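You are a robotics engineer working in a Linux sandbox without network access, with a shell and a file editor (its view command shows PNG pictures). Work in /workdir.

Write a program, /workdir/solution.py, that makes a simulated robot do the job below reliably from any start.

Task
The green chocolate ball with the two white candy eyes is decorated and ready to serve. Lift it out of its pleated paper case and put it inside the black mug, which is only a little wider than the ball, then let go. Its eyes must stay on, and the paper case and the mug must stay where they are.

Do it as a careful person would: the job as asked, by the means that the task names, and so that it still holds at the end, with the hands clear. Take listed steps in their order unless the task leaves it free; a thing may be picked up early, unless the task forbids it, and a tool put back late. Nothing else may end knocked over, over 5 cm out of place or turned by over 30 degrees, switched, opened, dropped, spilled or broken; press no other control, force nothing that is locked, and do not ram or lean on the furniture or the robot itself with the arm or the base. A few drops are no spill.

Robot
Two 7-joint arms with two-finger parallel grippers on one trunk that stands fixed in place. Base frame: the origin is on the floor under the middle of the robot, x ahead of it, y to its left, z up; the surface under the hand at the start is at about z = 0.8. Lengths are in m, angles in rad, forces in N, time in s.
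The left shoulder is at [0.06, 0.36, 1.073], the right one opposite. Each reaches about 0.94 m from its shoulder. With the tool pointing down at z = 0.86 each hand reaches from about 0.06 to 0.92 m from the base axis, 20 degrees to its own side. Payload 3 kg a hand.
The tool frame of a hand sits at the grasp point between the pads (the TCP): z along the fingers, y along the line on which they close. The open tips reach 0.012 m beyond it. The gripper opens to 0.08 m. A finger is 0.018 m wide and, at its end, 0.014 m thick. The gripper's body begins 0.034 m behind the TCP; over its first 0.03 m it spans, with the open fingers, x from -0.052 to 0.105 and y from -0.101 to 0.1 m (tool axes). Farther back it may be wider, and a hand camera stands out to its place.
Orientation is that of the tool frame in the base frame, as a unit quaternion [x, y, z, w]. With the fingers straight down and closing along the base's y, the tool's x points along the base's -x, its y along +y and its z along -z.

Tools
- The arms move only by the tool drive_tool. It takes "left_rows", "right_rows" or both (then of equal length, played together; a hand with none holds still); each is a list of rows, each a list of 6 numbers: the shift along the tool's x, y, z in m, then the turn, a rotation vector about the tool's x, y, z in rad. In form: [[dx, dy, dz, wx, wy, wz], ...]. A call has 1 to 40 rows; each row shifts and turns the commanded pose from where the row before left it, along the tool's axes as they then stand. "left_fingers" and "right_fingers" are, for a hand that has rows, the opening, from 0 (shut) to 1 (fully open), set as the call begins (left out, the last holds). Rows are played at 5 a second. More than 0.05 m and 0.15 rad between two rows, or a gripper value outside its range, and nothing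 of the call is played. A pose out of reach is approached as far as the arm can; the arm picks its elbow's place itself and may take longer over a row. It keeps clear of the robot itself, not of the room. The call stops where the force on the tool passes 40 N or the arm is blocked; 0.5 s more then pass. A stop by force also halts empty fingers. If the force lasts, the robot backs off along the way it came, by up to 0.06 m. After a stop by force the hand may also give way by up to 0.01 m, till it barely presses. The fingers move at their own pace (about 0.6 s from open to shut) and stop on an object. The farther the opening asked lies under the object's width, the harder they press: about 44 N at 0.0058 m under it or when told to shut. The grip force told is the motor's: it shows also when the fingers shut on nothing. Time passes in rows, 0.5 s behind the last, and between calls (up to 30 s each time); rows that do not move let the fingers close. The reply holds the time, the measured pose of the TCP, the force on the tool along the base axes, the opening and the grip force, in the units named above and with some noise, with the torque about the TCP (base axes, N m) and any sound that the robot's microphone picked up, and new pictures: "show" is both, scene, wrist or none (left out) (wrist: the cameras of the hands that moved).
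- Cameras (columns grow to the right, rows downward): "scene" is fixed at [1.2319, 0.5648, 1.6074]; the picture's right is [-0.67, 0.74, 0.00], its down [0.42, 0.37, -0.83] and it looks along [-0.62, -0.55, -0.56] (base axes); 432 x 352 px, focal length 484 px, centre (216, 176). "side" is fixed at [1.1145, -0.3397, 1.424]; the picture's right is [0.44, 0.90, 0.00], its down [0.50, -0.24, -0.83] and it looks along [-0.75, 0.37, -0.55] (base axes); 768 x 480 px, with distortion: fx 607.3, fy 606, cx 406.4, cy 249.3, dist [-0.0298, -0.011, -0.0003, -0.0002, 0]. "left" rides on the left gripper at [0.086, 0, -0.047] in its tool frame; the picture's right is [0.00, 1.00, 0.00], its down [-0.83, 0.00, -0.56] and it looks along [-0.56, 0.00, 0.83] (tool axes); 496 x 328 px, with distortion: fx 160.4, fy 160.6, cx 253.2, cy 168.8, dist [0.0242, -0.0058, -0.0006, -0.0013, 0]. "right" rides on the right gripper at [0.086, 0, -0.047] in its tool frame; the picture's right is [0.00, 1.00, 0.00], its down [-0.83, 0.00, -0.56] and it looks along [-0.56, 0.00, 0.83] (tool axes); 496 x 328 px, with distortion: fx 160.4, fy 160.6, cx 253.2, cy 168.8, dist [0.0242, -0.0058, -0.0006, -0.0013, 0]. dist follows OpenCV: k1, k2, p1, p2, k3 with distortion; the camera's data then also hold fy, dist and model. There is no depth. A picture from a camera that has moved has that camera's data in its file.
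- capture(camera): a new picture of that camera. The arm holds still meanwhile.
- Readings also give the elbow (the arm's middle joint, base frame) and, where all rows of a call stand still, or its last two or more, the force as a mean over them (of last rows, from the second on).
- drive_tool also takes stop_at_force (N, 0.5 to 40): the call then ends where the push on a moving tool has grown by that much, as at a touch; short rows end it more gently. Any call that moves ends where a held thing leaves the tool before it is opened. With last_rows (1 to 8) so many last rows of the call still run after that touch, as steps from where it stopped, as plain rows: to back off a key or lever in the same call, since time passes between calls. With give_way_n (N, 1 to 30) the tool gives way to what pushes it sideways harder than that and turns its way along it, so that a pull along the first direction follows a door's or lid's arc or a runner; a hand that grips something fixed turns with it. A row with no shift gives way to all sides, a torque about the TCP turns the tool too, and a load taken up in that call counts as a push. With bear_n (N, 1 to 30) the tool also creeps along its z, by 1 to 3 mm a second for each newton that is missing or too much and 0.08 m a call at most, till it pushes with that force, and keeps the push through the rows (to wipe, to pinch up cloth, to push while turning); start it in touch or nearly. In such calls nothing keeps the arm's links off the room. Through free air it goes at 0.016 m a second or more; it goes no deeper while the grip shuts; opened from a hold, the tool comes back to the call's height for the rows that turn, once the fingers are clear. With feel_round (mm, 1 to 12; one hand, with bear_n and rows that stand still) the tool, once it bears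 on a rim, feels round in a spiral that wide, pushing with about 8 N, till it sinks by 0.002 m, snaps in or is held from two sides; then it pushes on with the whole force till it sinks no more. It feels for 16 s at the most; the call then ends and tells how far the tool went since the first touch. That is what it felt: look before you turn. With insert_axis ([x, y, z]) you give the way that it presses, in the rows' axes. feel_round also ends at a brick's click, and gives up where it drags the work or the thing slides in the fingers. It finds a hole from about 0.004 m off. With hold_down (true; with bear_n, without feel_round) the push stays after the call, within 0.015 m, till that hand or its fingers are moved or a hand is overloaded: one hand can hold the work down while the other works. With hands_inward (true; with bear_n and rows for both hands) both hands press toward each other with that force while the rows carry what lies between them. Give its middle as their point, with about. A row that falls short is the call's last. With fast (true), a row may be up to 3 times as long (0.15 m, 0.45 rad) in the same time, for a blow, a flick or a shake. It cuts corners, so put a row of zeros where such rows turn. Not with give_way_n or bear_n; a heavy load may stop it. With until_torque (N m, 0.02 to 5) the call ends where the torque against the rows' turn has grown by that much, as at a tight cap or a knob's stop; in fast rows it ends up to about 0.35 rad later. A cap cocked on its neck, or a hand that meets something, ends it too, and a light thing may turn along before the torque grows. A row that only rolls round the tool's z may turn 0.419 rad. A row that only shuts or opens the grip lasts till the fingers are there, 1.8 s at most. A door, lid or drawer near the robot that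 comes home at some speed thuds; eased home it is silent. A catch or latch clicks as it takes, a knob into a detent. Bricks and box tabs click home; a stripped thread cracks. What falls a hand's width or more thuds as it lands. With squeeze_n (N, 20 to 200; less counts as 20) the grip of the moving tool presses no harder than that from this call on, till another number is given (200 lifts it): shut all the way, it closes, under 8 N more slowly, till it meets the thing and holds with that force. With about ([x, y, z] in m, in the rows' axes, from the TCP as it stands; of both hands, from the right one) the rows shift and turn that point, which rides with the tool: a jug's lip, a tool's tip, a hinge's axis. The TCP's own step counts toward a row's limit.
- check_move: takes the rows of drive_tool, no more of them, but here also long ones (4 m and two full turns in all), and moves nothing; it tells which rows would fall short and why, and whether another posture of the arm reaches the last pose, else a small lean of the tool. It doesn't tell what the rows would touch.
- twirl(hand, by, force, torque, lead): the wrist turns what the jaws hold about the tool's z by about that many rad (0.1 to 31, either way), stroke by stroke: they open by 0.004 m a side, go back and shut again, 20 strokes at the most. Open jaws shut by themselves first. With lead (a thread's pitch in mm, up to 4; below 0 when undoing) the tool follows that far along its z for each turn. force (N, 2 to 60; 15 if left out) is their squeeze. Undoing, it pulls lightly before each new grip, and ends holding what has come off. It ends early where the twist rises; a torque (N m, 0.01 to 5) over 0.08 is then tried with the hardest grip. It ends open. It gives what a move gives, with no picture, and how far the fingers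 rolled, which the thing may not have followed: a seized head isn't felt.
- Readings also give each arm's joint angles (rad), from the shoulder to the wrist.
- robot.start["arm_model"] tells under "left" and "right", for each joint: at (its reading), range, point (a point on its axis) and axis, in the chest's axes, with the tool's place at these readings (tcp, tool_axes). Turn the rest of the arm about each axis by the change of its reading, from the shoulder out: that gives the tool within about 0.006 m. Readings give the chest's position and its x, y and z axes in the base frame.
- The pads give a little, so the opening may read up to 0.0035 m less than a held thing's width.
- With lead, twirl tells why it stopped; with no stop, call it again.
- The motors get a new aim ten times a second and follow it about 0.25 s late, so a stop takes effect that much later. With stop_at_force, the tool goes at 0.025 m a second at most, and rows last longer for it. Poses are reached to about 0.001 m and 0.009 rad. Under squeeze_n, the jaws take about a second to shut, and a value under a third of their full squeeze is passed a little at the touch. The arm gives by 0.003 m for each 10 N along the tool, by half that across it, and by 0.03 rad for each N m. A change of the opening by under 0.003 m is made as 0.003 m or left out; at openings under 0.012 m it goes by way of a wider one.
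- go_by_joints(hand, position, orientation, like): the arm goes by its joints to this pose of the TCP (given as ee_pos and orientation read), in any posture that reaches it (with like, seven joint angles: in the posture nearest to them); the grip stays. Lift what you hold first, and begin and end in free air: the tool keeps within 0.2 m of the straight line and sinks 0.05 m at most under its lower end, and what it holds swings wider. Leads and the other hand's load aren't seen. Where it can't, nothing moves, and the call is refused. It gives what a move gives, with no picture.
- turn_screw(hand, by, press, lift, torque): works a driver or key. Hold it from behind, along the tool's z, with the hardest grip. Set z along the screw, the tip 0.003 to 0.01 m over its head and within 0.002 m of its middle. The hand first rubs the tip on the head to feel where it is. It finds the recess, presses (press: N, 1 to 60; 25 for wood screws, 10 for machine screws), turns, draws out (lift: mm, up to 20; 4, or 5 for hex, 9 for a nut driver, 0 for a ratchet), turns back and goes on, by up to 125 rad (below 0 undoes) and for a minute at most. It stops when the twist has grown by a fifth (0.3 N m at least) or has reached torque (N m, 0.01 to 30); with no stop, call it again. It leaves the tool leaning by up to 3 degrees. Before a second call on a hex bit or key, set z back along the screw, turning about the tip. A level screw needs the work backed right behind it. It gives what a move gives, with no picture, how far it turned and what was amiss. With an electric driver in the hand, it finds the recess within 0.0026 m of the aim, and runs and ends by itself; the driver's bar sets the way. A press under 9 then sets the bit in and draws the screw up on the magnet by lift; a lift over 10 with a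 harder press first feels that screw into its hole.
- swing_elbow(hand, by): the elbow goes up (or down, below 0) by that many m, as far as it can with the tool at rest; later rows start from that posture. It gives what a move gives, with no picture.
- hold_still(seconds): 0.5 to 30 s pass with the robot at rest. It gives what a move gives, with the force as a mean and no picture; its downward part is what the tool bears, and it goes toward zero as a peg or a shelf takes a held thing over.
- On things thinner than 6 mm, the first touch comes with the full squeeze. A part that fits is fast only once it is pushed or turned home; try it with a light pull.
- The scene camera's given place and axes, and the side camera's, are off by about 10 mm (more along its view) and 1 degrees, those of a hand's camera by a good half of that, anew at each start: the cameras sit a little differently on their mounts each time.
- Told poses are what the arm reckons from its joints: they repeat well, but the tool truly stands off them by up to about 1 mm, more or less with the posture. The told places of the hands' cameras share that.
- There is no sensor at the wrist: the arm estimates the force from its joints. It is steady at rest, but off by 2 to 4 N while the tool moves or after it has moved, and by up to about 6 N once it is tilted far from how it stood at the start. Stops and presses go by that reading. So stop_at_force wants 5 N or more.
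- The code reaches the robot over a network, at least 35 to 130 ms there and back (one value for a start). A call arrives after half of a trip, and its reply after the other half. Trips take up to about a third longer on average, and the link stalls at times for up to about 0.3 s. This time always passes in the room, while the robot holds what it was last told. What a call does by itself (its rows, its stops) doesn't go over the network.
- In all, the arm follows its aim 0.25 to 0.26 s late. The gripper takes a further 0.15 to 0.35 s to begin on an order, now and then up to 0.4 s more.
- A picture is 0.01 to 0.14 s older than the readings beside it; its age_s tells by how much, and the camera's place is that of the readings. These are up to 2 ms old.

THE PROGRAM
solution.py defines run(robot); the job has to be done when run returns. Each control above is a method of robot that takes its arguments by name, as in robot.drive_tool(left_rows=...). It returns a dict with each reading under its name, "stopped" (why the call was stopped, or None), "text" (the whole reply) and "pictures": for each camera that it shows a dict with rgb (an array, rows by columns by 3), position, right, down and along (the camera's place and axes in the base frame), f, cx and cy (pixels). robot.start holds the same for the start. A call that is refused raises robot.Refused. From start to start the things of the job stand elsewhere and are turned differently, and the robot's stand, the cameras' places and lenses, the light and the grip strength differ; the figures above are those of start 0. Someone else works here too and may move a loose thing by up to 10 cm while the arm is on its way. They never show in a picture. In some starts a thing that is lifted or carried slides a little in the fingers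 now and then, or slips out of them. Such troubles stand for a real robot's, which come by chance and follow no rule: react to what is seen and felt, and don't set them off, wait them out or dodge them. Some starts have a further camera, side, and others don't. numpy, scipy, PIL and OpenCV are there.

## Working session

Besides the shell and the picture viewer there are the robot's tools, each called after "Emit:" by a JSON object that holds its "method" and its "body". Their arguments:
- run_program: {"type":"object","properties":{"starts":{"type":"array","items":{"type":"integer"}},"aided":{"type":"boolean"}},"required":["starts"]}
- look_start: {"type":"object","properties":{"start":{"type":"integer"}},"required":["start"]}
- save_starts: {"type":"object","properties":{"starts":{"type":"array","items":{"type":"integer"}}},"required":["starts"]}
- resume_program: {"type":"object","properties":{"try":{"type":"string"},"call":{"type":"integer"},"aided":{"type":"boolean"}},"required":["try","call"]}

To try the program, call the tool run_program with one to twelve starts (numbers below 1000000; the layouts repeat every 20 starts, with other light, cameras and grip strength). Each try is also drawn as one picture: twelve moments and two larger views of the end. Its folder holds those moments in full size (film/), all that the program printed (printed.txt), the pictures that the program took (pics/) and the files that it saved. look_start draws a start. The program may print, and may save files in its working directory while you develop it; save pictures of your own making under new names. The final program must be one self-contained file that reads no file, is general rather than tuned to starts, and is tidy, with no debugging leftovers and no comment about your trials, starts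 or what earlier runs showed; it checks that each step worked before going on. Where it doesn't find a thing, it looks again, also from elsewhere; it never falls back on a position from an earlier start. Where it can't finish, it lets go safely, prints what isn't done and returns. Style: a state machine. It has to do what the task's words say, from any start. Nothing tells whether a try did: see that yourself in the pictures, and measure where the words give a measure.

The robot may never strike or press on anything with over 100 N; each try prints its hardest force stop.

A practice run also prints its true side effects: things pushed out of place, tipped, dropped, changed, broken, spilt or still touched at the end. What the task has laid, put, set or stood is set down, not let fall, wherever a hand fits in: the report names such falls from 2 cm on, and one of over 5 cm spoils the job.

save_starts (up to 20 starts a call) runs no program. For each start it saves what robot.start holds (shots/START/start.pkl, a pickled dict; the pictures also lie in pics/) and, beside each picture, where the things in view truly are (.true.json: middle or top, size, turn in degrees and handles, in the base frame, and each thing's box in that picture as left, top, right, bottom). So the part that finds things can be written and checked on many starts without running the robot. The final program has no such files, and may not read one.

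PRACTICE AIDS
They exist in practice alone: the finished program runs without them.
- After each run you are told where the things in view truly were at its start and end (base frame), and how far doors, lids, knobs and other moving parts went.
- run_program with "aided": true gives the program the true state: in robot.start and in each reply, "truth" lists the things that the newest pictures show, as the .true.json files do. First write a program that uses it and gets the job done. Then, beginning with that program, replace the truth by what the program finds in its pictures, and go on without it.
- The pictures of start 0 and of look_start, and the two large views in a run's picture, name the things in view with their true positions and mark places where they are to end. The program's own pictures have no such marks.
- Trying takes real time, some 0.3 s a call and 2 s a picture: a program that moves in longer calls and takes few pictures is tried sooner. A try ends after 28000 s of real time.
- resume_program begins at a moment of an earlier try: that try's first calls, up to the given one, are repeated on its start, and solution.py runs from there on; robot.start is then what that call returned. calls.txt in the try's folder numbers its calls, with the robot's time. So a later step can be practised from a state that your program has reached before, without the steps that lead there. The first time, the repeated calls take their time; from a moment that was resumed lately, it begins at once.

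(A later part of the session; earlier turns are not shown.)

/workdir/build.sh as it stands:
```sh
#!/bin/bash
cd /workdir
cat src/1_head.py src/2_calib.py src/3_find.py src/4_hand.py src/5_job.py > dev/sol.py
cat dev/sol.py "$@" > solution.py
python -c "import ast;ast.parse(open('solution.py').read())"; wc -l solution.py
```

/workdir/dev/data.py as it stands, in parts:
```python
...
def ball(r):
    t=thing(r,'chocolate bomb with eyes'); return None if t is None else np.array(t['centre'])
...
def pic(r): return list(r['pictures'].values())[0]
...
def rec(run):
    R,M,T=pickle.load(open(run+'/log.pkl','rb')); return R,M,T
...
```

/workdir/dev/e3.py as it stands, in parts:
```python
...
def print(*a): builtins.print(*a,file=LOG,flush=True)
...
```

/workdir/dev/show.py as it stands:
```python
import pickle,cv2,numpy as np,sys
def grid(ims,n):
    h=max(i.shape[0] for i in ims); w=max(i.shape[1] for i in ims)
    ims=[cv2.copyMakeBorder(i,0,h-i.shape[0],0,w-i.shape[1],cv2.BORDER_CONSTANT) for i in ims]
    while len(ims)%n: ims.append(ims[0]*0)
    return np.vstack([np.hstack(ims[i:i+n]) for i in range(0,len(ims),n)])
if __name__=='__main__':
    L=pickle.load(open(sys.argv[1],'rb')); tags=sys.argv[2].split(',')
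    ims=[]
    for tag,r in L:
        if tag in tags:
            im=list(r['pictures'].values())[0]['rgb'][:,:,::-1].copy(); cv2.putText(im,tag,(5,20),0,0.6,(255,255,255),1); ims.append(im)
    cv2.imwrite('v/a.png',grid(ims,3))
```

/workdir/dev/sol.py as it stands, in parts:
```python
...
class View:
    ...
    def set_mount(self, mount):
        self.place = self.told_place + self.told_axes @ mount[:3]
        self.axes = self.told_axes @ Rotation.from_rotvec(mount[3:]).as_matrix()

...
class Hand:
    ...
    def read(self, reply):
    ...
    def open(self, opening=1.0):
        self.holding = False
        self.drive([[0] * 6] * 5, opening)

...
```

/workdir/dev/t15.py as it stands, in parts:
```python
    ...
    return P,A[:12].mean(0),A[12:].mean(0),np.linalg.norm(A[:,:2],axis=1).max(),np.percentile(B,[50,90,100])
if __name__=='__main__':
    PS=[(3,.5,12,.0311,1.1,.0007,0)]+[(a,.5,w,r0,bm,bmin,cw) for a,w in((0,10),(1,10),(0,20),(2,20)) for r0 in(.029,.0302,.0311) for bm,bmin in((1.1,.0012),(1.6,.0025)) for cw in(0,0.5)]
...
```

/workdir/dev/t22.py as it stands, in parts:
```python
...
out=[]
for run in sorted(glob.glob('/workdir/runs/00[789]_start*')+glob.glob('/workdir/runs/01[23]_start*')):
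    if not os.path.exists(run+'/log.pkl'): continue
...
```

```bash
cd /workdir; cat src/2_calib.py src/3_find.py src/4_hand.py
```

```text
# ---------------------------------------------------------------- calibration

def table_texture(view, grid):
    """The table's pattern as seen from straight above, and where it can be trusted."""
    flat = sample(view.shade, view.project(grid))
    steep = unit(grid - view.place)[..., 2] < -0.5
    return blur(flat, 0.6) - blur(flat, 5), view.past_fingers(grid) & steep


def match_patch(source, target, u, v, half, search):
    """The shift in cells at which the patch of `source` at (u, v) is found in `target`."""
    reach = half + search
    score = cv2.matchTemplate(target[v - reach:v + reach + 1, u - reach:u + reach + 1],
                              source[v - half:v + half + 1, u - half:u + half + 1],
                              cv2.TM_CCOEFF_NORMED)
    _, best, _, (i, j) = cv2.minMaxLoc(score)
    if best < 0.75 or not (0 < i < 2 * search and 0 < j < 2 * search):
        return None
    fine = [0.5 * (before - after) / min(before - 2 * at + after, -1e-9)
            for before, at, after in (score[j, i - 1:i + 2], score[j - 1:j + 2, i])]
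    return np.array([i - search + fine[0], j - search + fine[1], 0.0])


def match_table(views, middle, search, cell=0.0015, half=13):
    """For pairs of views, the rays (in camera axes) toward the same spots of the table."""
    grid = level_grid(middle, 0.3, cell, middle[2])
    textures, usable = [], []
    for view in views:
        texture, valid = table_texture(view, grid)
        textures.append(texture)
        usable.append(cv2.erode(valid.astype(np.uint8), np.ones((2 * half + 9,) * 2)))
    inner = np.zeros_like(usable[0])
    inner[half + search:-half - search, half + search:-half - search] = 1
    pairs = []
    for a in range(len(views) - 1):
        corners = cv2.goodFeaturesToTrack(textures[a], 150, 0.03, 10,
                                          mask=usable[a] * inner, blockSize=11)
        corners = [] if corners is None else corners[:, 0].astype(int)
        for b in range(a + 1, len(views)):
            spots = []
            for u, v in corners:
                if usable[b][v, u]:
                    shift = match_patch(textures[a], textures[b], u, v, half, search)
                    if shift is not None:
                        spots.append((grid[v, u], grid[v, u] + cell * shift))
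            if len(spots) >= 8:
                spots = np.array(spots)
                pairs.append([(i, (spots[:, k] - views[i].place) @ views[i].axes)
                              for k, i in enumerate((a, b))])
    return pairs


def calibrate(views, middle):
    """The camera's mount error and the table's height that make the views agree, or None.

    Each view also gets a small error of its own, for the arm's reckoning.
    """
    spread = np.r_[[0.007] * 3, [0.012] * 3, 0.002, np.tile([0.0004] * 3 + [0.0008] * 3, len(views))]
    unknown = np.zeros(len(spread))

    def apply(values):
        for view, own in zip(views, values[7:].reshape(-1, 6)):
            view.set_mount(values[:6] + own)
        return TABLE_GUESS + values[6]

    def spots(index, rays, z):
        view = views[index]
        rays = rays @ view.axes.T
        return view.place[:2] + rays[:, :2] * (z - view.place[2]) / rays[:, 2:]

    def gaps(values):
        z = apply(values)
        return np.concatenate([spots(*first, z) - spots(*second, z) for first, second in pairs])

    def residuals(values):
        return np.r_[(gaps(values) * weight).ravel(), values / spread]

    for search, tolerance in ((22, 0.002), (5, 0.0005), (4, 0.0004)):
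        pairs = match_table(views, at_height(middle, apply(unknown)), search)
        if len(pairs) < len(views):
            return None
        for _ in range(3):
            miss = np.linalg.norm(gaps(unknown), axis=1, keepdims=True)
            weight = 1000 / (1 + (miss / max(tolerance, np.median(miss))) ** 2)
            unknown = least_squares(residuals, unknown, x_scale=spread, max_nfev=4).x
    if np.median(np.linalg.norm(gaps(unknown), axis=1)) > 0.001:
        return None
    return unknown[:6], TABLE_GUESS + unknown[6]


# ---------------------------------------------------------------- the ball

def ball_colour(view, centres):
    """How well green fills the outline of a ball at each centre and ends there (at most 1)."""
    def share(pixels):
        return (np.clip(10 * sample(view.green, pixels) - 0.2, 0, 1) * view.shows(pixels)).mean(1)

    inside = [view.outline(centres, k * BALL_RADIUS)[:, ::4] for k in (0.3, 0.6, 0.8)]
    around = view.outline(centres, 1.25 * BALL_RADIUS)[:, ::2]
    return share(np.concatenate(inside, 1)) - 0.7 * share(around)


def ball_edge(view, centres, colour_weight=12, shape=View.outline, radius=BALL_OUTLINE):
    """How much of the outline of a ball at each centre lies on an edge (at most 1)."""
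    band = max(1.1 * view.pixel_size(centres), 0.0007)
    inner, outer = (shape(view, centres, radius + k * band) for k in (-1, 1))
    step = sample(view.shade, outer) - sample(view.shade, inner)
    fade = sample(view.green, inner) - sample(view.green, outer)
    edge = np.tanh(3 * np.maximum(step, -0.5 * step) + colour_weight * fade)
    return (edge * view.shows(outer)).mean(1)


def mean_over(views, score):
    return lambda centres: np.mean([score(view, centres) for view in views], 0)


def green_balls(view, table):
    """Places on the table where the view shows something green and round, best first."""
    grid = level_grid(view.place, 0.9, 0.005, table + BALL_RADIUS)
    pixels = view.project(grid)
    green = np.clip(10 * sample(view.green, pixels) - 0.2, 0, 1) * view.shows(pixels)
    found = [climb(lambda c: ball_colour(view, c), start, FLAT, (0.005, 0.0015))
             for start, _ in peaks(blur(green.astype(np.float32), 3), grid, 0.25, 9, 16)]
    places = []
    for place, score in sorted(found, key=lambda item: -item[1]):
        if score > 0.25 and all(apart(place, other) > 0.03 for other in places):
            places.append(place)
    return places


def fit_ball(views, guess, axes):
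    """The ball's centre near `guess`, moved along `axes`, and how green it is in each view."""
    centre, _ = climb(mean_over(views, ball_edge), guess, axes, (0.0022, 0.0005))
    return centre, [float(ball_colour(view, centre)[0]) for view in views]


def is_sphere(views, centre):
    """Whether a ball explains the views better than a flat disc does, such as melt in a bowl."""
    disc_edge = partial(ball_edge, shape=View.ring, radius=1.1 * BALL_RADIUS)
    _, as_disc = climb(mean_over(views, disc_edge), centre, np.eye(3), (0.0022, 0.0005))
    return mean_over(views, ball_edge)(centre)[0] > as_disc + 0.02


def fit_held_ball(view, guess, closing_axis):
    """The centre of the ball between the fingers, and the share of its outline that is seen."""
    edge = partial(ball_edge, view, colour_weight=0)
    ray = unit(guess - view.place)
    down = np.cross(ray, closing_axis)
    centre, _ = climb(edge, guess, [down, 2 * ray], (0.002, 0.001))
    return climb(edge, centre, [down, 2.5 * ray, closing_axis], (0.0005, 0.0002))


def is_dark_green(view, centre):
    """Whether the picture is dark and green where a ball at `centre` would show."""
    pixels = np.concatenate([view.outline(centre, k * BALL_RADIUS) for k in (0.2, 0.4, 0.6, 0.8)])
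    return np.percentile(sample(view.green, pixels), 75) > 0.3 * np.median(sample(view.light, pixels))


def case_likeness(before, after, rim):
    """How alike two views show the near side of the paper case's rim (at most 1)."""
    near = CIRCLE[CIRCLE @ unit((before.place - rim) * (1, 1, 0)) > 0.3]
    band = np.array([rim + radius * near for radius in np.arange(0.034, 0.044, 0.001)])
    first, second = (sample(view.shade, view.project(band)).ravel() for view in (before, after))
    return np.corrcoef(first, second)[0, 1]


def find_eyes(views, centre, facing=0.3, agree=2):
    """Directions from the ball's centre to the pale spots that the views agree on."""
    directions = sphere_directions(3000)
    points = centre + (BALL_RADIUS + 0.003) * directions
    paleness = np.full((len(views), len(points)), np.nan)
    for row, view in zip(paleness, views):
        seen = (np.sum(unit(view.place - points) * directions, 1) > facing) & view.past_fingers(points)
        if seen.sum() > 50:
            shade = sample(view.shade, view.project(points[seen]))
            row[seen] = np.clip(shade - np.percentile(shade, 35), 0, 1.2)
    count = np.isfinite(paleness).sum(0)
    ordered = np.sort(np.nan_to_num(paleness, nan=9.0), 0)
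    typical = ordered[(np.maximum(count, 1) - 1) // 2, np.arange(len(points))]
    directions, typical = directions[count >= agree], typical[count >= agree]
    nearness = directions @ directions.T
    spot = nearness > np.cos(EYE_RADIUS / BALL_RADIUS)
    ring = (nearness > np.cos(2.2 * EYE_RADIUS / BALL_RADIUS)) & ~spot
    contrast = (spot @ typical / np.maximum(spot.sum(1), 12)
                - 0.7 * ring @ typical / np.maximum(ring.sum(1), 1))
    eyes = []
    while len(eyes) < 2 and contrast.size and contrast.max() > 0.5:
        best = np.argmax(contrast)
        eyes.append(directions[best])
        contrast[nearness[best] > np.cos(2 * EYE_RADIUS / BALL_RADIUS)] = 0
    return eyes


def is_face(eyes):
    """Whether the spots are two eyes side by side on the upper half."""
    return len(eyes) == 2 and eyes[0] @ eyes[1] > 0.7 and min(eye[2] for eye in eyes) > 0.1


# ---------------------------------------------------------------- the mug

def mug_mouths(view, table):
    """(place, score) of where a pale ring encloses something dark and smooth."""
    cell = 0.0015
    grid = level_grid(view.place, 0.6, cell, table + MUG_HEIGHT)
    pixels, seen = view.project(grid), view.past_fingers(grid)
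    shade = sample(view.shade, pixels)
    ridge = np.tanh(8 * (shade - blur(shade, 2))) * seen
    dark = np.clip(2 - 2.2 * sample(view.light, pixels), 0, 1) * seen
    radius = np.linalg.norm(level_grid((0, 0), 0.06, cell, 0.0), axis=-1)

    def ring(middle, width):
        weight = np.exp(-((radius - middle) / width) ** 2)
        return weight / weight.sum()

    lip = (ring(MUG_LIP - 0.001, 0.0012) - 0.2 * ring(MUG_LIP - 0.005, 0.0015)
           - 0.3 * ring(MUG_RADIUS + 0.0015, 0.0012))
    mouth, around = ring(0.015, 0.012), ring(0.052, 0.006)
    score = (cv2.filter2D(ridge, -1, lip) - 0.35 * cv2.filter2D(np.abs(ridge), -1, mouth)
             + cv2.filter2D(dark, -1, 0.3 * mouth - 0.35 * around))
    return peaks(score, grid, 0.15, 31, 5)


def fit_lip(view, guess, reach):
    """The middle of the mug's mouth near `guess`, and how well its lip shows (at most 1)."""
    band = max(0.9 * view.pixel_size(guess), 0.0007)
    seen = view.past_fingers(guess + (MUG_RADIUS + 0.003) * CIRCLE)

    def match(centres):
        inside, lip, glaze, outside = (sample(view.shade, view.ring(centres, MUG_LIP + k * band))
                                       for k in (-3, -1, 1, 3))
        votes = (2 * np.tanh(4 * (lip - glaze)) + np.tanh(4 * (lip - inside))
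                 + np.tanh(4 * (outside - glaze))) / 4
        return votes[:, seen].sum(1) / max(seen.sum(), len(CIRCLE) / 3)

    return climb(match, guess, FLAT, (reach / 4, 0.0004, 0.0001))


def mugs(view, table):
    """(middle of the mouth, score) of what may be the mug, best first."""
    found = []
    for start, mouth in mug_mouths(view, table):
        centre, lip = fit_lip(view, start, 0.006)
        found.append((centre, mouth + lip))
    return sorted((item for item in found if item[1] > MUG_LIKELY), key=lambda item: -item[1])


# ---------------------------------------------------------------- what stands around

class HeightMap:
    """The heights of the things around a point, from several views of it.

    Space is free where a camera looks through it at bare table. Of what is left of a
    column, the highest level on whose colour the views agree is taken as its top.
    """

    CELL = 0.004
    HALF = 0.3
    SHARP = 0.22      # farther from the middle, the map errs on the high side

    def __init__(self, views, middle, table):
        self.middle, self.table = middle, table
        self.columns = level_grid(middle, self.HALF, self.CELL, table)
        cell, half = 0.003, 0.7
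        bare = self.bare_table(views, level_grid(middle, half, cell, table))
        levels = np.arange(table, table + TALLEST, 0.005)
        solid = np.ones(self.columns.shape[:2], bool)
        discord = []
        for z in levels:
            points = self.columns + (z - table) * UP
            discord.append(np.where(solid, self.discord(views, points), np.inf))
            for view, mask in zip(views, bare):
                spots = view.place + (points - view.place) * (table - view.place[2]) / (z - view.place[2])
                solid &= sample(mask, (spots[..., :2] - middle[:2] + half) / cell) < 0.5
        agreed = np.array(discord) < np.min(discord, 0) + 0.02
        self.tops = median_filter(np.where(agreed, levels[:, None, None], table).max(0), 3)

    @staticmethod
    def discord(views, points):
        """How much the views differ on the colour of each point."""
        pixels = [view.project(points) for view in views]
        colours = [np.stack([sample(view.shade, at), 4 * sample(view.tint, at)])
                   for view, at in zip(views, pixels)]
        seen = [view.past_fingers(points) for view in views]
        total, count = np.zeros((2, *points.shape[:2]))
        for a, b in combinations(range(len(views)), 2):
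            count += seen[a] & seen[b]
            total += (seen[a] & seen[b]) * np.minimum(np.abs(colours[a] - colours[b]).sum(0), 0.6)
        return (blur(total, 1.2) + 0.15) / (blur(count, 1.2) + 0.5)

    @staticmethod
    def bare_table(views, grid):
        """For each view, where on the grid it sees the table itself."""
        patterns, plausible = [], []
        for view in views:
            pixels = view.project(grid)
            shade = sample(view.shade, pixels)
            patterns.append(blur(shade, 1) - blur(shade, 4))
            plausible.append(view.past_fingers(grid) & (blur(shade, 2.5) > -1.5)
                             & (np.abs(blur(sample(view.tint, pixels), 1.5)) < 0.05))
        energy = [blur(pattern ** 2, 3) for pattern in patterns]
        masks = []
        for a, pattern in enumerate(patterns):
            agreed = np.zeros(pattern.shape, bool)
            for b, other in enumerate(patterns):
                if b != a:
                    difference = blur((pattern - other) ** 2, 3)
                    agreed |= plausible[b] & (difference < 0.3 * (energy[a] + energy[b]) + 0.0004)
            mask = cv2.morphologyEx((agreed & plausible[a]).astype(np.uint8), cv2.MORPH_OPEN, np.ones((5, 5)))
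            mask[[0, -1]] = mask[:, [0, -1]] = 0
            masks.append(mask.astype(np.float32))
        return masks

    def within(self, point, radius):
        return np.linalg.norm((self.columns - point)[..., :2], axis=-1) < radius

    def add(self, top, radius):
        """Enter a round thing by the middle of its top."""
        self.tops = np.maximum(self.tops, np.where(self.within(top, radius), top[2], 0))

    def clear(self, point, radius):
        self.tops[self.within(point, radius)] = self.table

    def is_level(self, point):
        """Whether a ball could lie there with nothing under it."""
        return np.percentile(self.tops[self.within(point, BALL_RADIUS)], 90) < self.table + 0.012

    def top(self, points):
        """The height of what stands under each point; nothing is known to be free outside the map."""
        cells = np.round((points - self.columns[0, 0])[..., :2] / self.CELL).astype(int)
        inside = np.all((cells >= 0) & (cells < len(self.tops)), -1)
        cells = np.clip(cells, 0, len(self.tops) - 1)
        return np.where(inside, self.tops[cells[..., 1], cells[..., 0]], self.table + TALLEST)

    def highest(self, points):
        """The height of the tallest thing that the sharp part of the map has under the points."""
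        sharp = np.linalg.norm((points - self.middle)[..., :2], axis=-1) < self.SHARP
        return np.percentile(np.where(sharp, self.top(points), self.table), 98)
# ---------------------------------------------------------------- the hands

# A pose is [x, y, z, yaw, lean toward x, lean toward y]: with the last three at zero the
# fingers point down, and the camera looks ahead from behind them.

def tool_axes(poses):
    yaw, lean_x, lean_y = np.moveaxis(poses[..., 3:], -1, 0)
    zero = np.zeros_like(yaw)
    swing = Rotation.from_rotvec(np.stack([lean_y, -lean_x, zero], -1))
    twist = Rotation.from_rotvec(np.stack([zero, zero, yaw], -1))
    return (swing * twist).as_matrix() @ POINTING_DOWN


def shifted(pose, shift):
    return np.r_[pose[:3] + shift, pose[3:]]


def raised(pose, z):
    return shifted(pose, max(z - pose[2], 0) * UP)


def drawn_back(pose, distance):
    return shifted(pose, -distance * tool_axes(pose)[:, 2])


class BallLost(Exception):
    """The ball has left the fingers before they were opened."""


class Hand:
    """One arm with its gripper and its camera."""

    def __init__(self, robot, side):
        self.robot, self.side = robot, side
        self.mirror = 1 if side == "left" else -1
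        self.shoulder = SHOULDER * (1, self.mirror, 1)
        self.mount = np.zeros(6)
        self.calibrated = False
        self.holding = False
        self.read(robot.start)

    def read(self, reply):
        place = np.array(reply[f"{self.side}_ee_pos"])
        self.axes = Rotation.from_quat(reply[f"{self.side}_orientation"]).as_matrix()
        fingers = self.axes[:, 2]
        lean = fingers[:2] / np.sinc(np.arccos(min(-fingers[2], 1)) / np.pi)
        twist = self.axes.T @ tool_axes(np.r_[place, 0, lean])
        yaw = np.arctan2(twist[1, 0], twist[0, 0])
        self.joints = reply[f"{self.side}_joint angles"]
        wound = self.bearing(place) + self.mirror * self.joints[6]
        yaw += 2 * np.pi * round((wound - yaw) / (2 * np.pi))
        self.pose = np.r_[place, yaw, lean]
        self.opening = reply[f"{self.side}_opening"]
        self.stopped = reply.get("stopped")

    def bearing(self, point):
        return np.arctan2(point[1] - self.shoulder[1], point[0] - self.shoulder[0])

    def overreach(self, poses):
        """How far the wrist would lie beyond the arm's length."""
        fingers = tool_axes(poses)[..., 2]
        flange = poses[..., :3] - WRIST[1] * fingers - self.shoulder
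        along = np.sum(flange * fingers, -1)
        across = np.linalg.norm(np.cross(flange, fingers), axis=-1)
        return np.hypot(across - WRIST[0], along) - ARM_LENGTH

    def in_reach(self, pose):
        """The pose, drawn in where it is too far out and kept off the trunk."""
        outward = unit((pose[:3] - self.shoulder) * (1, 1, 0))
        pose = shifted(pose, -max(self.overreach(pose), 0) * outward)
        return shifted(pose, (max(0.27 - pose[0], 0), 0, 0))

    def facing(self, point, offset):
        """The most upright pose in reach that has `point` at `offset` in the tool's frame."""
        yaw = self.bearing(point)
        poses = np.array([[*point, yaw, lean * np.cos(yaw), lean * np.sin(yaw)]
                          for lean in np.arange(0, 0.5, 0.02)])
        poses[:, :3] -= tool_axes(poses) @ offset
        return poses[np.argmin(np.maximum(self.overreach(poses), 0))]

    def viewpoint(self, point, outward, across, height, yaw, lean_out, lean_across):
        """A pose with the camera placed from `point`, in the axes of the arm that reaches there."""
        bearing = self.bearing(point)
        frame = Rotation.from_rotvec(bearing * UP).as_matrix() * (1, self.mirror, 1)
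        lean = frame @ (lean_out, lean_across, 0)
        pose = np.r_[point + frame @ (outward, across, height), bearing + self.mirror * yaw, lean[:2]]
        return self.in_reach(shifted(pose, -tool_axes(pose) @ CAMERA))

    def drive(self, rows, fingers=None, **options):
        options[f"{self.side}_rows"] = rows
        if fingers is not None:
            options[f"{self.side}_fingers"] = fingers
        self.read(self.robot.drive_tool(**options))
        if self.holding and (self.opening < EMPTY_GRIP or "left the tool" in (self.stopped or "")):
            raise BallLost

    def move(self, *goals, step=0.04, **options):
        """Go through the poses in straight lines, and tell whether the last one was reached."""
        step = min(step, 0.02) if self.holding else step
        poses = [self.pose]
        for goal in goals:
            change = goal - poses[-1]
            turn = abs(change[3]) + np.linalg.norm(change[4:])
            count = int(max(np.linalg.norm(change[:3]) / step, turn / 0.13)) + 1
            poses.extend(np.linspace(poses[-1], goal, count + 1)[1:])
        axes = tool_axes(np.array(poses))
        rows = [np.r_[(poses[i + 1] - poses[i])[:3] @ axes[i],
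                      Rotation.from_matrix(axes[i].T @ axes[i + 1]).as_rotvec()].tolist()
                for i in range(len(poses) - 1)]
        for first in range(0, len(rows), 40):
            self.drive(rows[first:first + 40], **options)
            if self.stopped:
                return False
        return np.linalg.norm((self.pose - goals[-1])[:3]) < 0.005

    def travel(self, goal, z):
        """Go to a pose by a way that is at least at height `z`; raise an elbow that has drifted aside."""
        above = [self.in_reach(raised(pose, z)) for pose in (self.pose, goal) if pose[2] < z - 0.003]
        arrived = self.move(*above, goal)
        if abs(self.joints[2]) > 0.5 and not self.holding:
            self.read(self.robot.swing_elbow(hand=self.side, by=0.1))
        return arrived

    def grip(self):
        self.drive([[0] * 6] * 7, 0.0, squeeze_n=SQUEEZE)

    def open(self, opening=1.0):
        self.holding = False
        self.drive([[0] * 6] * 5, opening)

    def look(self):
        picture = self.robot.capture(camera=self.side)["pictures"][self.side]
        return View(picture, self.mount, self.holding)


# ---------------------------------------------------------------- choosing the grip

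FINGER_POINTS = lattice((-0.012, 0, 0.012), (-0.06, -0.052, -0.044, 0.044, 0.052, 0.06), (TIP, -0.02))
BODY_POINTS = lattice(np.linspace(-0.057, 0.11, 12), np.linspace(-0.106, 0.106, 15), (-0.034, -0.09))
BALL_POINTS = (BALL_RADIUS + 0.008) * sphere_directions(60) + TIP * UP


def riding(poses, points):
    """Where points of the tool's frame lie at each pose: pose by point by 3."""
    return poses[:, None, :3] + points @ tool_axes(poses).transpose(0, 2, 1)


def overlap(heights, poses, points):
    """How deep, on average, points that ride with the tool come into what stands around."""
    placed = riding(poses, points)
    return np.clip(heights.top(placed) + 0.008 - placed[..., 2], 0, 0.012).mean(1)


def is_free(heights, pose, *parts):
    return all(overlap(heights, pose[None], points)[0] < 0.0005 for points in parts)


def meets_mug(mug, poses):
    """Whether the gripper would come close to touching the mug at each pose."""
    offset = riding(poses, np.concatenate([FINGER_POINTS, BODY_POINTS])) - mug
    return np.any((np.linalg.norm(offset[..., :2], axis=-1) < MUG_RADIUS + 0.004) & (offset[..., 2] < 0.006), 1)


def plan_grip(hand, ball, eyes, mug, lowest, heights, shunned):
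    """The grip at the ball's equator that keeps best clear of the eyes and of what stands around.

    No corner of a pad goes under the height `lowest`; poses like those `shunned` are avoided.
    """
    turn, ahead, aside = lattice(np.arange(-3.0, 1.55, 0.15), np.arange(-0.6, 0.61, 0.06),
                                 np.arange(-0.3, 0.31, 0.1)).T
    yaw = hand.bearing(ball) + hand.mirror * turn
    poses = np.column_stack([np.tile(ball, (len(yaw), 1)), yaw,
                             ahead * np.cos(yaw) - aside * np.sin(yaw),
                             ahead * np.sin(yaw) + aside * np.cos(yaw)])
    axes = tool_axes(poses)
    corner = np.abs(axes[:, 2, :2]) @ (PAD_HALF_WIDTH, BALL_RADIUS)
    rise = np.maximum((lowest - ball[2] + corner) / -axes[:, 2, 2], -DEEPEST)
    poses[:, :3] -= (TIP + rise)[:, None] * axes[..., 2]

    cost = (1000 * overlap(heights, poses, FINGER_POINTS) + 3000 * overlap(heights, poses, BODY_POINTS)
            + 10 * meets_mug(mug, poses) + 500 * np.maximum(rise, 0)
            + 1.5 * np.hypot(ahead, aside) + 0.25 * np.abs(turn))
    for eye in eyes:
        cost += 5 * np.clip((np.abs(axes[..., 1] @ eye) - 0.6) / 0.2, 0, 1)
    for pose in shunned:
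        cost += 5 * (np.linalg.norm(poses[:, 3:] - pose[3:], axis=1) < 0.35)
    cost[hand.overreach(poses) > 0] = np.inf
    return poses[np.argmin(cost)] if np.isfinite(cost).any() else None
```

```bash
cd /workdir; cat dev/harness.py dev/sum.sh dev/data.py; ls dev runs; ls runs/* | head -40
```

```text
# ======== development harness
import pickle as _pk, time as _time
np.set_printoptions(precision=1, suppress=True, linewidth=220)
_LOG=open('log.txt','w'); _K={}; _REC=[]; _J=[None]; _S=['']
def _log(*a): print(*a,file=_LOG,flush=True)
def _tb():
    t=_K.get('chocolate bomb with eyes'); return np.full(3,np.nan) if t is None else np.array(t['centre'])
def _tm():
    m=_K.get('mug')
    if m is None: return np.full(3,np.nan)
    a=np.radians(m['yaw']); c=np.array(m['centre'])-0.019*np.array([np.cos(a),np.sin(a),0]); c[2]=0.895; return c
class _Robot:
    def __init__(s,r): s.r=r; s.start=r.start; s.Refused=r.Refused; s.last=r.start; s.note(r.start)
    def note(s,x):
        for t in x.get('truth') or []: _K[t['name']]=t
    def drive_tool(s,**k):
        x=s.r.drive_tool(**k); s.last=x
        if x['stopped'] or x.get('heard'): _log('   STOP',x['stopped'],x.get('heard'),x['clock'])
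        return x
    def swing_elbow(s,**k):
        j=s.last[k['hand']+'_joint angles'][2]; x=s.r.swing_elbow(**k); s.last=x; _log('   elbow',j,x[k['hand']+'_joint angles'][2],x['stopped']); return x
    def capture(s,**k):
        x=s.r.capture(**k); s.note(x); _REC.append((_S[0],{**{a:b for a,b in s.last.items() if a not in('pictures','truth')},**x})); return x
def _spy(name,fmt):
    f=globals()[name]
    def g(*a,**k):
        r=f(*a,**k); t=fmt(r,*a)
        if t: _log('   ',name,t)
        return r
    globals()[name]=g
_spy('calibrate',lambda r,*a: 'None' if r is None else f'{r[0]*1e3} table {r[1]:.4f}')
_spy('fit_ball',lambda r,*a: f'{r[0]*1e3} err {(r[0]-_tb())*1e3} col {np.array(r[1])*100}')
_spy('find_eyes',lambda r,*a: f'{len(r)} {np.array(r).ravel()*34}')
_spy('mugs',lambda r,*a: ' '.join(f'{s:.2f}@{c[:2]*1e3}e{(c-_tm())[:2]*1e3}' for c,s in r) or '-')
_spy("plan_grip",lambda r,h,b,*a: 'None' if r is None else f'{h.side} off {(r[:3]-b)*1e3} turn {r[3]-h.bearing(b):.2f} lean {r[4]:.2f} {r[5]:.2f}')
_spy('case_likeness',lambda r,*a: f'{r:.2f}')
_spy('is_dark_green',lambda r,*a: f'{r}')
_spy('fit_held_ball',lambda r,v,g,*a: f'{r[1]:.2f} off {(r[0]-g)*1e3} err {(r[0]-_tb())*1e3}')
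_spy('fit_lip',lambda r,v,g,re: f'{r[1]:.2f} moved {(r[0]-g)[:2]*1e3} err {(r[0]-_tm())[:2]*1e3}' if _S[0]=='CARRY' else '')
def _wrap(st):
    f=getattr(Job,st.name.lower())
    def g(self):
        _S[0]=st.name; h=self.hand
        _log(st.name, f't={_J[0].last["clock"]:.0f}', '' if h is None else f'{h.side} {h.pose[:3]*1e3} open {h.opening}', f'tips/ball {(h.pose[:3]+TIP*h.axes[:,2]-_tb())*1e3}' if st.name=='LIFT' else f'tips/mug {(h.pose[:3]+TIP*h.axes[:,2]-_tm())*1e3}' if st.name=='RELEASE' else '')
        return f(self)
    setattr(Job,st.name.lower(),g)
for _st in State:
    if _st is not State.DONE: _wrap(_st)
_move=Hand.move
def _mv(self,*g,**k):
    r=_move(self,*g,**k)
    if not r: _log('   SHORT',g[-1][:3]*1e3,(self.pose-g[-1])*1e3)
    return r
Hand.move=_mv
_travel=Hand.travel
def _tr(self,g,z):
    if self.holding: _log('    carry z',round(z,3))
    return _travel(self,g,z)
Hand.travel=_tr
def run(robot):
    _J[0]=_Robot(robot); job=Job(_J[0])
    try: job.run()
    finally:
        _log('END',job.problem,_J[0].last['clock']); _pk.dump((_REC,{s:h.mount for s,h in job.hands.items()},job.table),open('log.pkl','wb'))
_spy('is_sphere',lambda r,*a: f'{r}')
#!/bin/bash
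for d in /workdir/runs/$1_start*; do echo "== ${d##*/} $(grep -oE '^[A-Z_]+ ' $d/log.txt | cut -c1-3 | tr '\n' ' ')"; grep -E "${2:-calibrate|fit_ball|plan_grip|tips/|likeness|STOP|SHORT|held}" $d/log.txt | grep -vE 'err \[ *5[0-9]\.. -[56]' | sed -E 's/^ +//; s/(fit_ball|LIFT|RELEASE) [^]]*\]/\1/; s/ +/ /g' | tr '\n' '|' | cut -c1-${3:-700}; done
import sys,pickle,time,glob,os; sys.path.insert(0,'/workdir/dev')
import numpy as np, cv2
from show import grid
np.set_printoptions(precision=1,suppress=True,linewidth=200)
RUNS=sorted(glob.glob('/workdir/runs/005_start*'))
def load(run): return dict(pickle.load(open(run+'/log.pkl','rb')))
def thing(r,name):
    for t in r['truth']:
        if t['name']==name: return t
def ball(r):
    t=thing(r,'chocolate bomb with eyes'); return None if t is None else np.array(t['centre'])
def mug(r):
    m=thing(r,'mug')
    if m is None: return None
    a=np.radians(m['yaw']); mc=np.array(m['centre'])-0.019*np.array([np.cos(a),np.sin(a),0]); mc[2]=0.895; return mc
def mount(run): return pickle.load(open(run+'/mount.pkl','rb'))
def pic(r): return list(r['pictures'].values())[0]
def bright(rgb): return np.clip((rgb[:,:,::-1]/255)**0.6*330,0,255).astype(np.uint8)
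def rec(run):
    R,M,T=pickle.load(open(run+'/log.pkl','rb')); return R,M,T
def crop(view,rgb,c,R=0.032,k=1.7,size=240,marks=()):
    px=view.outline(c,R)[0]; mid=px.mean(0); r=np.ptp(px,axis=0).max()/2*k; s=size/2/r
    A=np.array([[s,0,size/2-s*mid[0]],[0,s,size/2-s*mid[1]]])
    im=cv2.warpAffine(bright(rgb),A,(size,size),flags=cv2.INTER_CUBIC)
    for (cc,col) in [(c,(255,255,0))]+list(marks):
        for p in view.outline(cc,R)[0][::4]: cv2.circle(im,tuple(np.round(A@[*p,1]).astype(int).tolist()),1,col,-1)
    return im
dev:
data.py
det.py
e1.py
e2.py
e3.py
e4.py
e5.py
e6.py
faults.py
harness.py
inject.py
lib.py
moved.py
show.py
sol.py
src_v1
stress.py
sum.sh
t1.py
t10.py
t10b.py
t11.py
t12.py
t13.py
t14.py
t15.py
t16.py
t17.py
t18.py
t19.py
t2.py
t20.py
t21.py
t22.py
t23.py
t24.py
t3.py
t4.py
t5.py
t6.py
t7.py
t8.py
t9.py
vis.py

runs:
002_start0
003_start0
004_start19
004_start6
004_start9
005_start21
005_start22
005_start23
005_start24
005_start25
005_start27
005_start28
005_start30
005_start31
005_start32
005_start33
005_start34
006_start40
006_start41
006_start42
007_start42
007_start43
007_start44
007_start45
007_start46
007_start47
008_start43
008_start48
008_start49
008_start50
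008_start51
008_start52
009_start53
009_start54
009_start55
009_start56
009_start57
009_start58
010_start0
011_start44
011_start46
011_start47
011_start53
011_start56
011_start58
012_start44
012_start47
012_start53
012_start56
012_start58
012_start59
012_start60
012_start61
013_start62
013_start63
013_start64
013_start65
013_start66
013_start67
013_start68
013_start69
014_start69
015_start62
015_start69
015_start70
015_start71
016_start62
016_start63
016_start65
016_start70
runs/002_start0:
calls.txt
film
film.png
log.pkl
pics
printed.txt
solution.py

runs/003_start0:
calls.txt
film
film.png
log.pkl
pics
printed.txt
solution.py

runs/004_start19:
calls.txt
film
film.png
log.pkl
mount.pkl
pics
printed.txt
solution.py

runs/004_start6:
calls.txt
film
film.png
log.pkl
mount.pkl
pics
printed.txt
solution.py

runs/004_start9:
calls.txt
```

```bash
cd /workdir; cat runs/016_start62/log.txt | cut -c1-220 | head -70; cat runs/016_start62/printed.txt | head
```

```text
SEARCH t=0  
    mugs 0.68@[532.   -9.2]e[-3.4  2.3]
INSPECT t=4 left [ 419.4    0.1 1169.9] open 0.0801 
   elbow 0.565 0.422 None
   elbow 0.611 0.428 None
    calibrate [  4.8   0.8 -14.3  -7.5 -10.5  -3.8] table 0.7983
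    fit_ball [867.1  -5.6 838.6] err [ 56.1 -58.6   5.6] col [86.5 55.2 77.8 86.6 84.3]
    find_eyes 0 []
    fit_ball [812.9  50.5 832.3] err [ 1.9 -2.5 -0.7] col [75.4 62.4 63.8 69.9 62.6]
    find_eyes 2 [-6.1  7.1 32.7 -0.3 -9.3 32.7]
    is_sphere True
    fit_ball [813.4  50.  830.8] err [ 2.4 -3.  -2.2] col [73.8 62.6 64.5 70.1 61.6]
FIND_MUG t=21 left [ 836.8    4.7 1047.7] open 0.0801 
    mugs 1.05@[536.4  -9.4]e[1.  2.1] 0.52@[798.9  -7.9]e[263.5   3.6]
   INJECT nomug
APPROACH t=29 left [ 582.9  -48.8 1058.3] open 0.0801 
    plan_grip left off [-1.5  0.1 12.5] turn 0.30 lean 0.12 -0.01
    fit_ball [813.4  53.9 830.8] err [ 2.4  0.9 -2.2] col [72.3]
    fit_ball [815.6  54.9 830.8] err [ 4.6  1.9 -2.2] col [71.5]
GRIP t=36 left [805.6  50.5 896.8] open 0.0801 
INSPECT t=44 left [797.7  56.9 972. ] open 0.0801 
    fit_ball [871.6  -9.5 837.1] err [ 47.6 -68.5   4.1] col [84.6 60.7 77.7 89.5 84.3]
    find_eyes 0 []
    fit_ball [826.2  56.1 831.5] err [ 2.2 -2.9 -1.5] col [70.7 61.3 55.2 68.8 65.6]
    find_eyes 2 [-2.1 -7.9 33.  -5.9  9.2 32.2]
    is_sphere True
    fit_ball [826.2  56.1 830.8] err [ 2.2 -2.9 -2.2] col [71.  61.3 56.2 68.9 65.5]
APPROACH t=60 left [ 843.8    0.8 1045.4] open 0.0801 
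    plan_grip left off [-1.6  3.4 15.3] turn -0.75 lean 0.10 -0.22
    fit_ball [828.4  55.6 830.8] err [ 4.4 -3.4 -2.2] col [52.5]
    fit_ball [827.9  56.6 830.8] err [ 3.9 -2.4 -2.2] col [53.7]
GRIP t=70 left [818.9  70.3 897.2] open 0.0801 
LIFT t=76 left [826.3  60.6 846.2] open 0.0627 tips/ball [ 3.4 -1.   1.5]
    case_likeness 0.14
   STOP stopped in row 6 (left hand): the force on the tool changed by as much as was asked; the commanded pose now lies on the row's line, as far along as the tool got None 80.7
   SHORT [826.2  60.2 845.8] [ -0.3  -0.2   0.6  -2.    0.3 -10. ]
INSPECT t=84 left [812.8  88.2 972.2] open 0.0796 
    fit_ball [871.5  -8.9 836.7] err [ 45.5 -67.9   3.7] col [87.8 64.1 72.9 90.  84.7]
    find_eyes 0 []
    fit_ball [827.4  57.4 831.5] err [ 1.4 -1.6 -1.5] col [75.  62.4 56.  72.5 67.1]
    find_eyes 2 [-0.3 -9.3 32.7 -5.9  9.2 32.2]
    is_sphere True
    fit_ball [827.4  57.4 830.8] err [ 1.4 -1.6 -2.2] col [74.9 62.4 56.4 72.4 66.9]
APPROACH t=101 left [ 858.1    8.  1046.3] open 0.0796 
    plan_grip left off [-2.7  1.5 16.9] turn -0.15 lean 0.16 -0.09
    fit_ball [826.9  60.1 830.8] err [ 0.9  1.1 -2.2] col [64.9]
    fit_ball [830.6  59.6 830.8] err [ 4.6  0.6 -2.2] col [55.6]
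GRIP t=113 left [816.3  63.9 899.2] open 0.0796 
LIFT t=118 left [826.5  61.2 847.8] open 0.0624 tips/ball [2.4 1.1 3. ]
    case_likeness 0.33
INSPECT t=126 left [807.4  73.2 974.2] open 0.0801 
    fit_ball [872.   -8.9 835.4] err [ 45.  -69.9   2.4] col [88.4 62.6 73.9 89.5 83.4]
    find_eyes 0 []
    fit_ball [827.9  59.6 831.3] err [ 0.9 -1.4 -1.7] col [68.9 61.1 55.7 72.3 64.6]
    find_eyes 2 [-2.1 -7.9 33.  -5.9  9.2 32.2]
    is_sphere True
    fit_ball [827.9  59.6 830.8] err [ 0.9 -1.4 -2.2] col [68.6 61.4 56.  72.3 64.5]
APPROACH t=142 left [ 859.4   10.4 1046.6] open 0.0801 
    plan_grip left off [-3.   1.7 18.9] turn -0.15 lean 0.16 -0.09
    fit_ball [831.8  62.3 830.8] err [ 4.8  1.3 -2.2] col [64.4]
    fit_ball [831.8  62.3 830.8] err [ 4.8  1.3 -2.2] col [56.1]
GRIP t=154 left [816.2  66.3 902. ] open 0.0801 
LIFT t=160 left [827.   65.2 848.6] open 0.0624 tips/ball [1.9 3.2 3.8]
    case_likeness 0.41
MOVE_OFF t=162 left [818.5  69.5 902.4] open 0.0624 
    fit_held_ball 0.63 off [-4.2  4.2  7.5] err [-3.7  3.9 12.4]
CARRY t=163 left [705.6  37.7 902.7] open 0.0624 
    carry z 0.947
FIND_MUG t=166 left [540.  -10.4 948. ] open 0.0624 
    carry z 1.048
Not done: the mug was not found.
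```

```bash
cd /workdir; for d in runs/0{07,08,09,11,12,13,15,16}_start*; do [ -f $d/log.txt ] || continue; echo "$d $(grep -m1 calibrate $d/log.txt | sed -E 's/.*table/table/') | $(grep -m1 plan_grip $d/log.txt | sed -E 's/ +/ /g; s/plan_grip//') | $(grep -m1 '^LIFT' $d/log.txt | sed -E 's/.*open/open/; s/ +/ /g') | $(grep -m1 likeness $d/log.txt| sed -E 's/ +/ /g')"; done
```

```text
runs/007_start42 table 0.7994 |   left off [-1.1 1.3 14.2] turn -0.45 lean 0.08 -0.09 | open 0.0621 tips/ball [ 0.4 -1.6 -0. ]  |  case_likeness 0.65
runs/007_start43 table 0.8012 |   left off [ 0. -0. 13.] turn -0.45 lean -0.00 0.00 | open 0.0619 tips/ball [-0.4 -0.9 1.1]  |  case_likeness 0.86
runs/007_start44 table 0.8001 |   left off [-1.6 0.1 13.3] turn 0.30 lean 0.12 -0.01 | open 0.0619 tips/ball [-0.4 -2.9 1.3]  |  case_likeness 0.86
runs/007_start45 table 0.8009 |   left off [-1.4 0.2 11.3] turn 0.30 lean 0.12 -0.01 | open 0.0615 tips/ball [-1.5 0.1 2.9]  |  case_likeness 0.90
runs/007_start46 table 0.7993 |   left off [-0.6 0.1 10.9] turn 0.15 lean 0.06 -0.01 | open 0.0621 tips/ball [-1.7 -1.6 0. ]  |  case_likeness 0.88
runs/007_start47 table 0.8000 |   left off [ 0. -0. 13.2] turn -0.30 lean -0.00 0.00 | open 0.0618 tips/ball [ 0.7 -3.1 0.2]  |  case_likeness 0.76
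runs/008_start43 table 0.8008 |   left off [ 0. -0. 12.5] turn -0.45 lean -0.00 0.00 | open 0.0619 tips/ball [2.2 0.1 1.1] |  case_likeness 0.77
runs/008_start48 table 0.7990 |   left off [ 0. -0. 12.5] turn -0.90 lean -0.00 0.00 | open 0.0618 tips/ball [ 2.4 -0.4 -0.6] |  case_likeness 0.89
runs/008_start49 table 0.7993 |   left off [ 0. -0. 12.5] turn -0.30 lean -0.00 0.00 | open 0.0619 tips/ball [ 2.5 1.9 -1.2] |  case_likeness 0.76
runs/008_start50 table 0.7992 |   left off [ 0. 0. 12.5] turn 0.30 lean -0.00 0.00 | open 0.062 tips/ball [ 1.3 -1.1 -0.1] |  case_likeness 0.82
runs/008_start51 table 0.8002 |   left off [-0.3 0.7 13. ] turn -0.90 lean 0.02 -0.06 | open 0.0618 tips/ball [ 0.6 -0.8 0.4] |  case_likeness 0.86
runs/008_start52 table 0.7991 |   left off [-1.1 2.3 13.9] turn -0.75 lean 0.08 -0.16 | open 0.0619 tips/ball [ 0.9 -0. 0.7] |  case_likeness 0.81
runs/009_start53 table 0.7998 |   left off [-1.6 0.4 13.5] turn 0.15 lean 0.12 -0.03 | open 0.0618 tips/ball [-0.4 -0.7 0.7] |  case_likeness 0.88
runs/009_start54 table 0.8005 |   left off [ 0. -0. 12.5] turn -0.90 lean -0.00 0.00 | open 0.062 tips/ball [ 0.5 -1. 0. ] |  case_likeness 0.89
runs/009_start55 table 0.7987 |   left off [ 0. 0. 12.5] turn 0.30 lean -0.00 0.00 | open 0.0619 tips/ball [ 0.4 1.7 -1.4] |  case_likeness 0.79
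runs/009_start56 table 0.8002 |   left off [ 0. 0. 12.5] turn -0.45 lean -0.00 0.00 | open 0.0619 tips/ball [2.1 0.1 1.2] |  case_likeness 0.82
runs/009_start57 table 0.7991 |   left off [ 0. -0. 12.5] turn -0.75 lean -0.00 0.00 | open 0.0619 tips/ball [ 2.4 -2.3 -0.9] |  case_likeness 0.85
runs/009_start58 table 0.8009 |   left off [ 0. -0. 12.5] turn 0.30 lean -0.00 0.00 | open 0.0619 tips/ball [0.4 1.3 0.2] |  case_likeness 0.90
runs/012_start44 table 0.8005 |   left off [-1. 1.1 12.5] turn -0.45 lean 0.08 -0.09 | open 0.0619 tips/ball [ 3.1 -0.6 1.1] |  case_likeness 0.70
runs/012_start47 table 0.7994 |   left off [ 0. 0. 11.5] turn 0.30 lean -0.00 0.00 | open 0.0619 tips/ball [ 0.4 0.3 -1. ] |  case_likeness 0.81
runs/012_start53 table 0.7994 |   left off [-1.5 0.1 12.5] turn 0.30 lean 0.12 -0.01 | open 0.062 tips/ball [ 0.3 2.5 -0.8] |  case_likeness 0.67
runs/012_start56 table 0.7998 |   left off [ 0. 0. 11.5] turn 0.15 lean -0.00 0.00 | open 0.0619 tips/ball [ 1. 2.5 -1.1] |  case_likeness 0.60
runs/012_start58 table 0.8009 |   left off [ 0. -0. 11.5] turn -0.90 lean -0.00 0.00 | open 0.0619 tips/ball [ 0.5 -0.9 -0.7] |  case_likeness 0.88
runs/012_start59 table 0.8005 |   left off [-2. 2.5 13.3] turn -0.45 lean 0.15 -0.19 | open 0.0619 tips/ball [ 3.6 -0.1 1.9] |  case_likeness 0.64
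runs/012_start60 table 0.7987 |   left off [ 0. -0. 11.5] turn -0.45 lean -0.00 0.00 | open 0.0621 tips/ball [ 3.1 -1. -2.2] |  case_likeness 0.79
runs/012_start61 table 0.8013 |   left off [-0.8 1.3 12.5] turn -0.60 lean 0.07 -0.10 | open 0.0619 tips/ball [0. 0.6 1.3] |  case_likeness 0.81
runs/013_start62 table 0.7991 |   left off [ 0. -0. 11.5] turn -0.60 lean -0.00 0.00 |  | 
runs/013_start63 table 0.7991 |   left off [ 0.5 -0.5 12. ] turn -0.45 lean -0.04 0.05 | open 0.062 tips/ball [ 4.1 0.4 -0.8] |  case_likeness 0.82
runs/013_start64 table 0.8007 |   left off [-1.5 0.1 12.5] turn 0.30 lean 0.12 -0.01 | open 0.0619 tips/ball [1. 3.5 0.6] |  case_likeness 0.82
runs/013_start65 table 0.7992 |   left off [ 0. -0. 11.5] turn -1.05 lean -0.00 0.00 | open 0.0619 tips/ball [-0.2 -1.2 -2.4] |  case_likeness 0.87
runs/013_start66 table 0.8000 |   left off [-0.1 0.7 12. ] turn -1.05 lean 0.01 -0.06 | open 0.0622 tips/ball [ 0.7 -0.9 -0.3] |  case_likeness 0.74
runs/013_start67 table 0.7991 |   left off [ 0. 0. 11.5] turn 0.30 lean -0.00 0.00 | open 0.0621 tips/ball [ 4.4 -0.9 -1.8] |  case_likeness 0.82
runs/013_start68 table 0.7997 |   left off [ 0. -0. 11.5] turn -1.05 lean 0.00 0.00 | open 0.0619 tips/ball [ 2. -0.2 -0.4] |  case_likeness 0.93
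runs/013_start69 table 0.7996 |   left off [ 0.2 -0.7 12. ] turn -0.90 lean -0.01 0.06 |  | 
runs/015_start62 table 0.7999 |   left off [-0.5 0.6 12. ] turn -0.45 lean 0.04 -0.05 | open 0.0619 tips/ball [ 1.8 2.9 -0.3] |  case_likeness 0.80
runs/015_start69 table 0.7996 |   left off [ 0. 0. 11.5] turn -0.75 lean -0.00 0.00 | open 0.0619 tips/ball [ 2.3 0.5 -1.1] |  case_likeness 0.92
runs/015_start70 table 0.8008 |   left off [ 0. 0. 11.5] turn 0.15 lean -0.00 0.00 | open 0.0619 tips/ball [2.4 0.5 0.1] |  case_likeness 0.76
runs/015_start71 table 0.7997 |   left off [ 0. 0. 11.5] turn -0.00 lean -0.00 0.00 | open 0.0619 tips/ball [ 1.8 1. -1.2] |  case_likeness 0.73
runs/016_start62 table 0.7983 |   left off [-1.5 0.1 12.5] turn 0.30 lean 0.12 -0.01 | open 0.0627 tips/ball [ 3.4 -1. 1.5] |  case_likeness 0.14
runs/016_start63 table 0.7976 |   left off [-0. -1.3 11.2] turn -0.15 lean 0.00 0.12 | open 0.0621 tips/ball [ 5.8 0.8 -0.5] |  case_likeness 0.34
runs/016_start65 table 0.8002 |   left off [-0.2 -1.3 11.2] turn -0.30 lean 0.02 0.11 | open 0.0619 tips/ball [ 1.1 1.8 -2.3] |  case_likeness 0.81
runs/016_start70 table 0.8005 |   left off [ 0.7 -0.8 8.5] turn -0.45 lean -0.08 0.09 | open 0.0619 tips/ball [ 0.3 -1.6 -0.6] |  case_likeness 0.64
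```

```bash
cd /workdir; cat > dev/t25.py <<'EOF'
# table prior: effect on ball / hover errors
import sys,re; sys.path.insert(0,'/workdir/dev')
from data import *
import importlib, multiprocessing as mp
src=open('/workdir/dev/sol.py').read()
def mod(sig):
    g={}; exec(src.replace('[0.012] * 3, 0.002,',f'[0.012] * 3, {sig},'),g); return g
SIG=[0.002,0.0007,0.0002]
M=[mod(s) for s in SIG]
def one(run):
    try: R,_,_=rec(run)
    except Exception: return None
    if not isinstance(R,list): return None
    idx=[i for i,(s,r) in enumerate(R) if s=='INSPECT']
    if len(idx)<5: return None
    ins=[R[i][1] for i in idx[:5]]
    tb=[ball(r) for r in ins if r.get('truth') and ball(r) is not None]
    if not tb: return None
    tb=tb[0]
    hov=[]
    for s,r in R[idx[4]+1:]:
        if s=='APPROACH': hov.append(r)
        elif hov or s=='INSPECT': break
    out=[]
    for g in M:
        views=[g['View'](pic(r),np.zeros(6)) for r in ins]
        res=g['calibrate'](views,np.r_[tb[:2],0.8])
        if res is None: return None
        m,t=res
        for v in views: v.set_mount(m)
        c,_=g['fit_ball'](views,np.r_[tb[:2],t+0.0325],g['FLAT'])
        c3,_=g['fit_ball'](views,c,np.eye(3))
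        h=[]
        for r in hov[:2]:
            v=g['View'](pic(r),m); b=ball(r)
            h.append(g['fit_ball']([v],c,g['FLAT'])[0][:2]-b[:2] if b is not None and np.linalg.norm(b-tb)<0.002 else np.full(2,np.nan))
        while len(h)<2: h.append(np.full(2,np.nan))
        out.append(np.r_[t-0.8,(c-tb)[:2],(c3-tb)[2],h[0],h[1]]*1e3)
    return run,np.array(out)
if __name__=='__main__':
    runs=sorted(glob.glob('/workdir/runs/00[789]_start*')+glob.glob('/workdir/runs/01[2356]_start*'))
    with mp.Pool(2) as p: res=[r for r in p.map(one,runs) if r]
    pickle.dump(res,open('/workdir/dev/t25.pkl','wb'))
    A=np.array([r[1] for r in res]); print(len(A))
    np.set_printoptions(precision=2)
    for k,s in enumerate(SIG):
        print(s,'mean',np.nanmean(A[:,k],0),'\n   sd',np.nanstd(A[:,k],0),'\n  max',np.nanmax(np.abs(A[:,k]),0))
EOF
./build.sh >/dev/null; time OMP_NUM_THREADS=1 python dev/t25.py
```

```text
42
0.002 mean [-0.19  0.62 -1.58 -0.01  1.18 -0.03  1.03  0.47] 
   sd [0.81 0.76 0.86 1.13 1.27 1.12 1.52 1.11] 
  max [2.42 2.7  3.2  2.92 3.9  2.2  4.4  2.7 ]
0.0007 mean [-0.07  0.58 -1.56  0.14  1.17 -0.07  1.09  0.38] 
   sd [0.27 0.73 0.86 0.93 1.22 1.08 1.4  1.22] 
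  max [0.79 2.2  3.2  1.82 3.9  2.2  3.9  2.7 ]
0.0002 mean [-0.01  0.59 -1.5   0.14  1.16 -0.07  1.07  0.39] 
   sd [0.03 0.75 0.77 0.95 1.21 1.09 1.44 1.21] 
  max [0.08 2.2  2.7  1.68 3.9  2.2  4.4  2.7 ]
real	1m36.234s
user	2m34.450s
sys	0m7.042s
```

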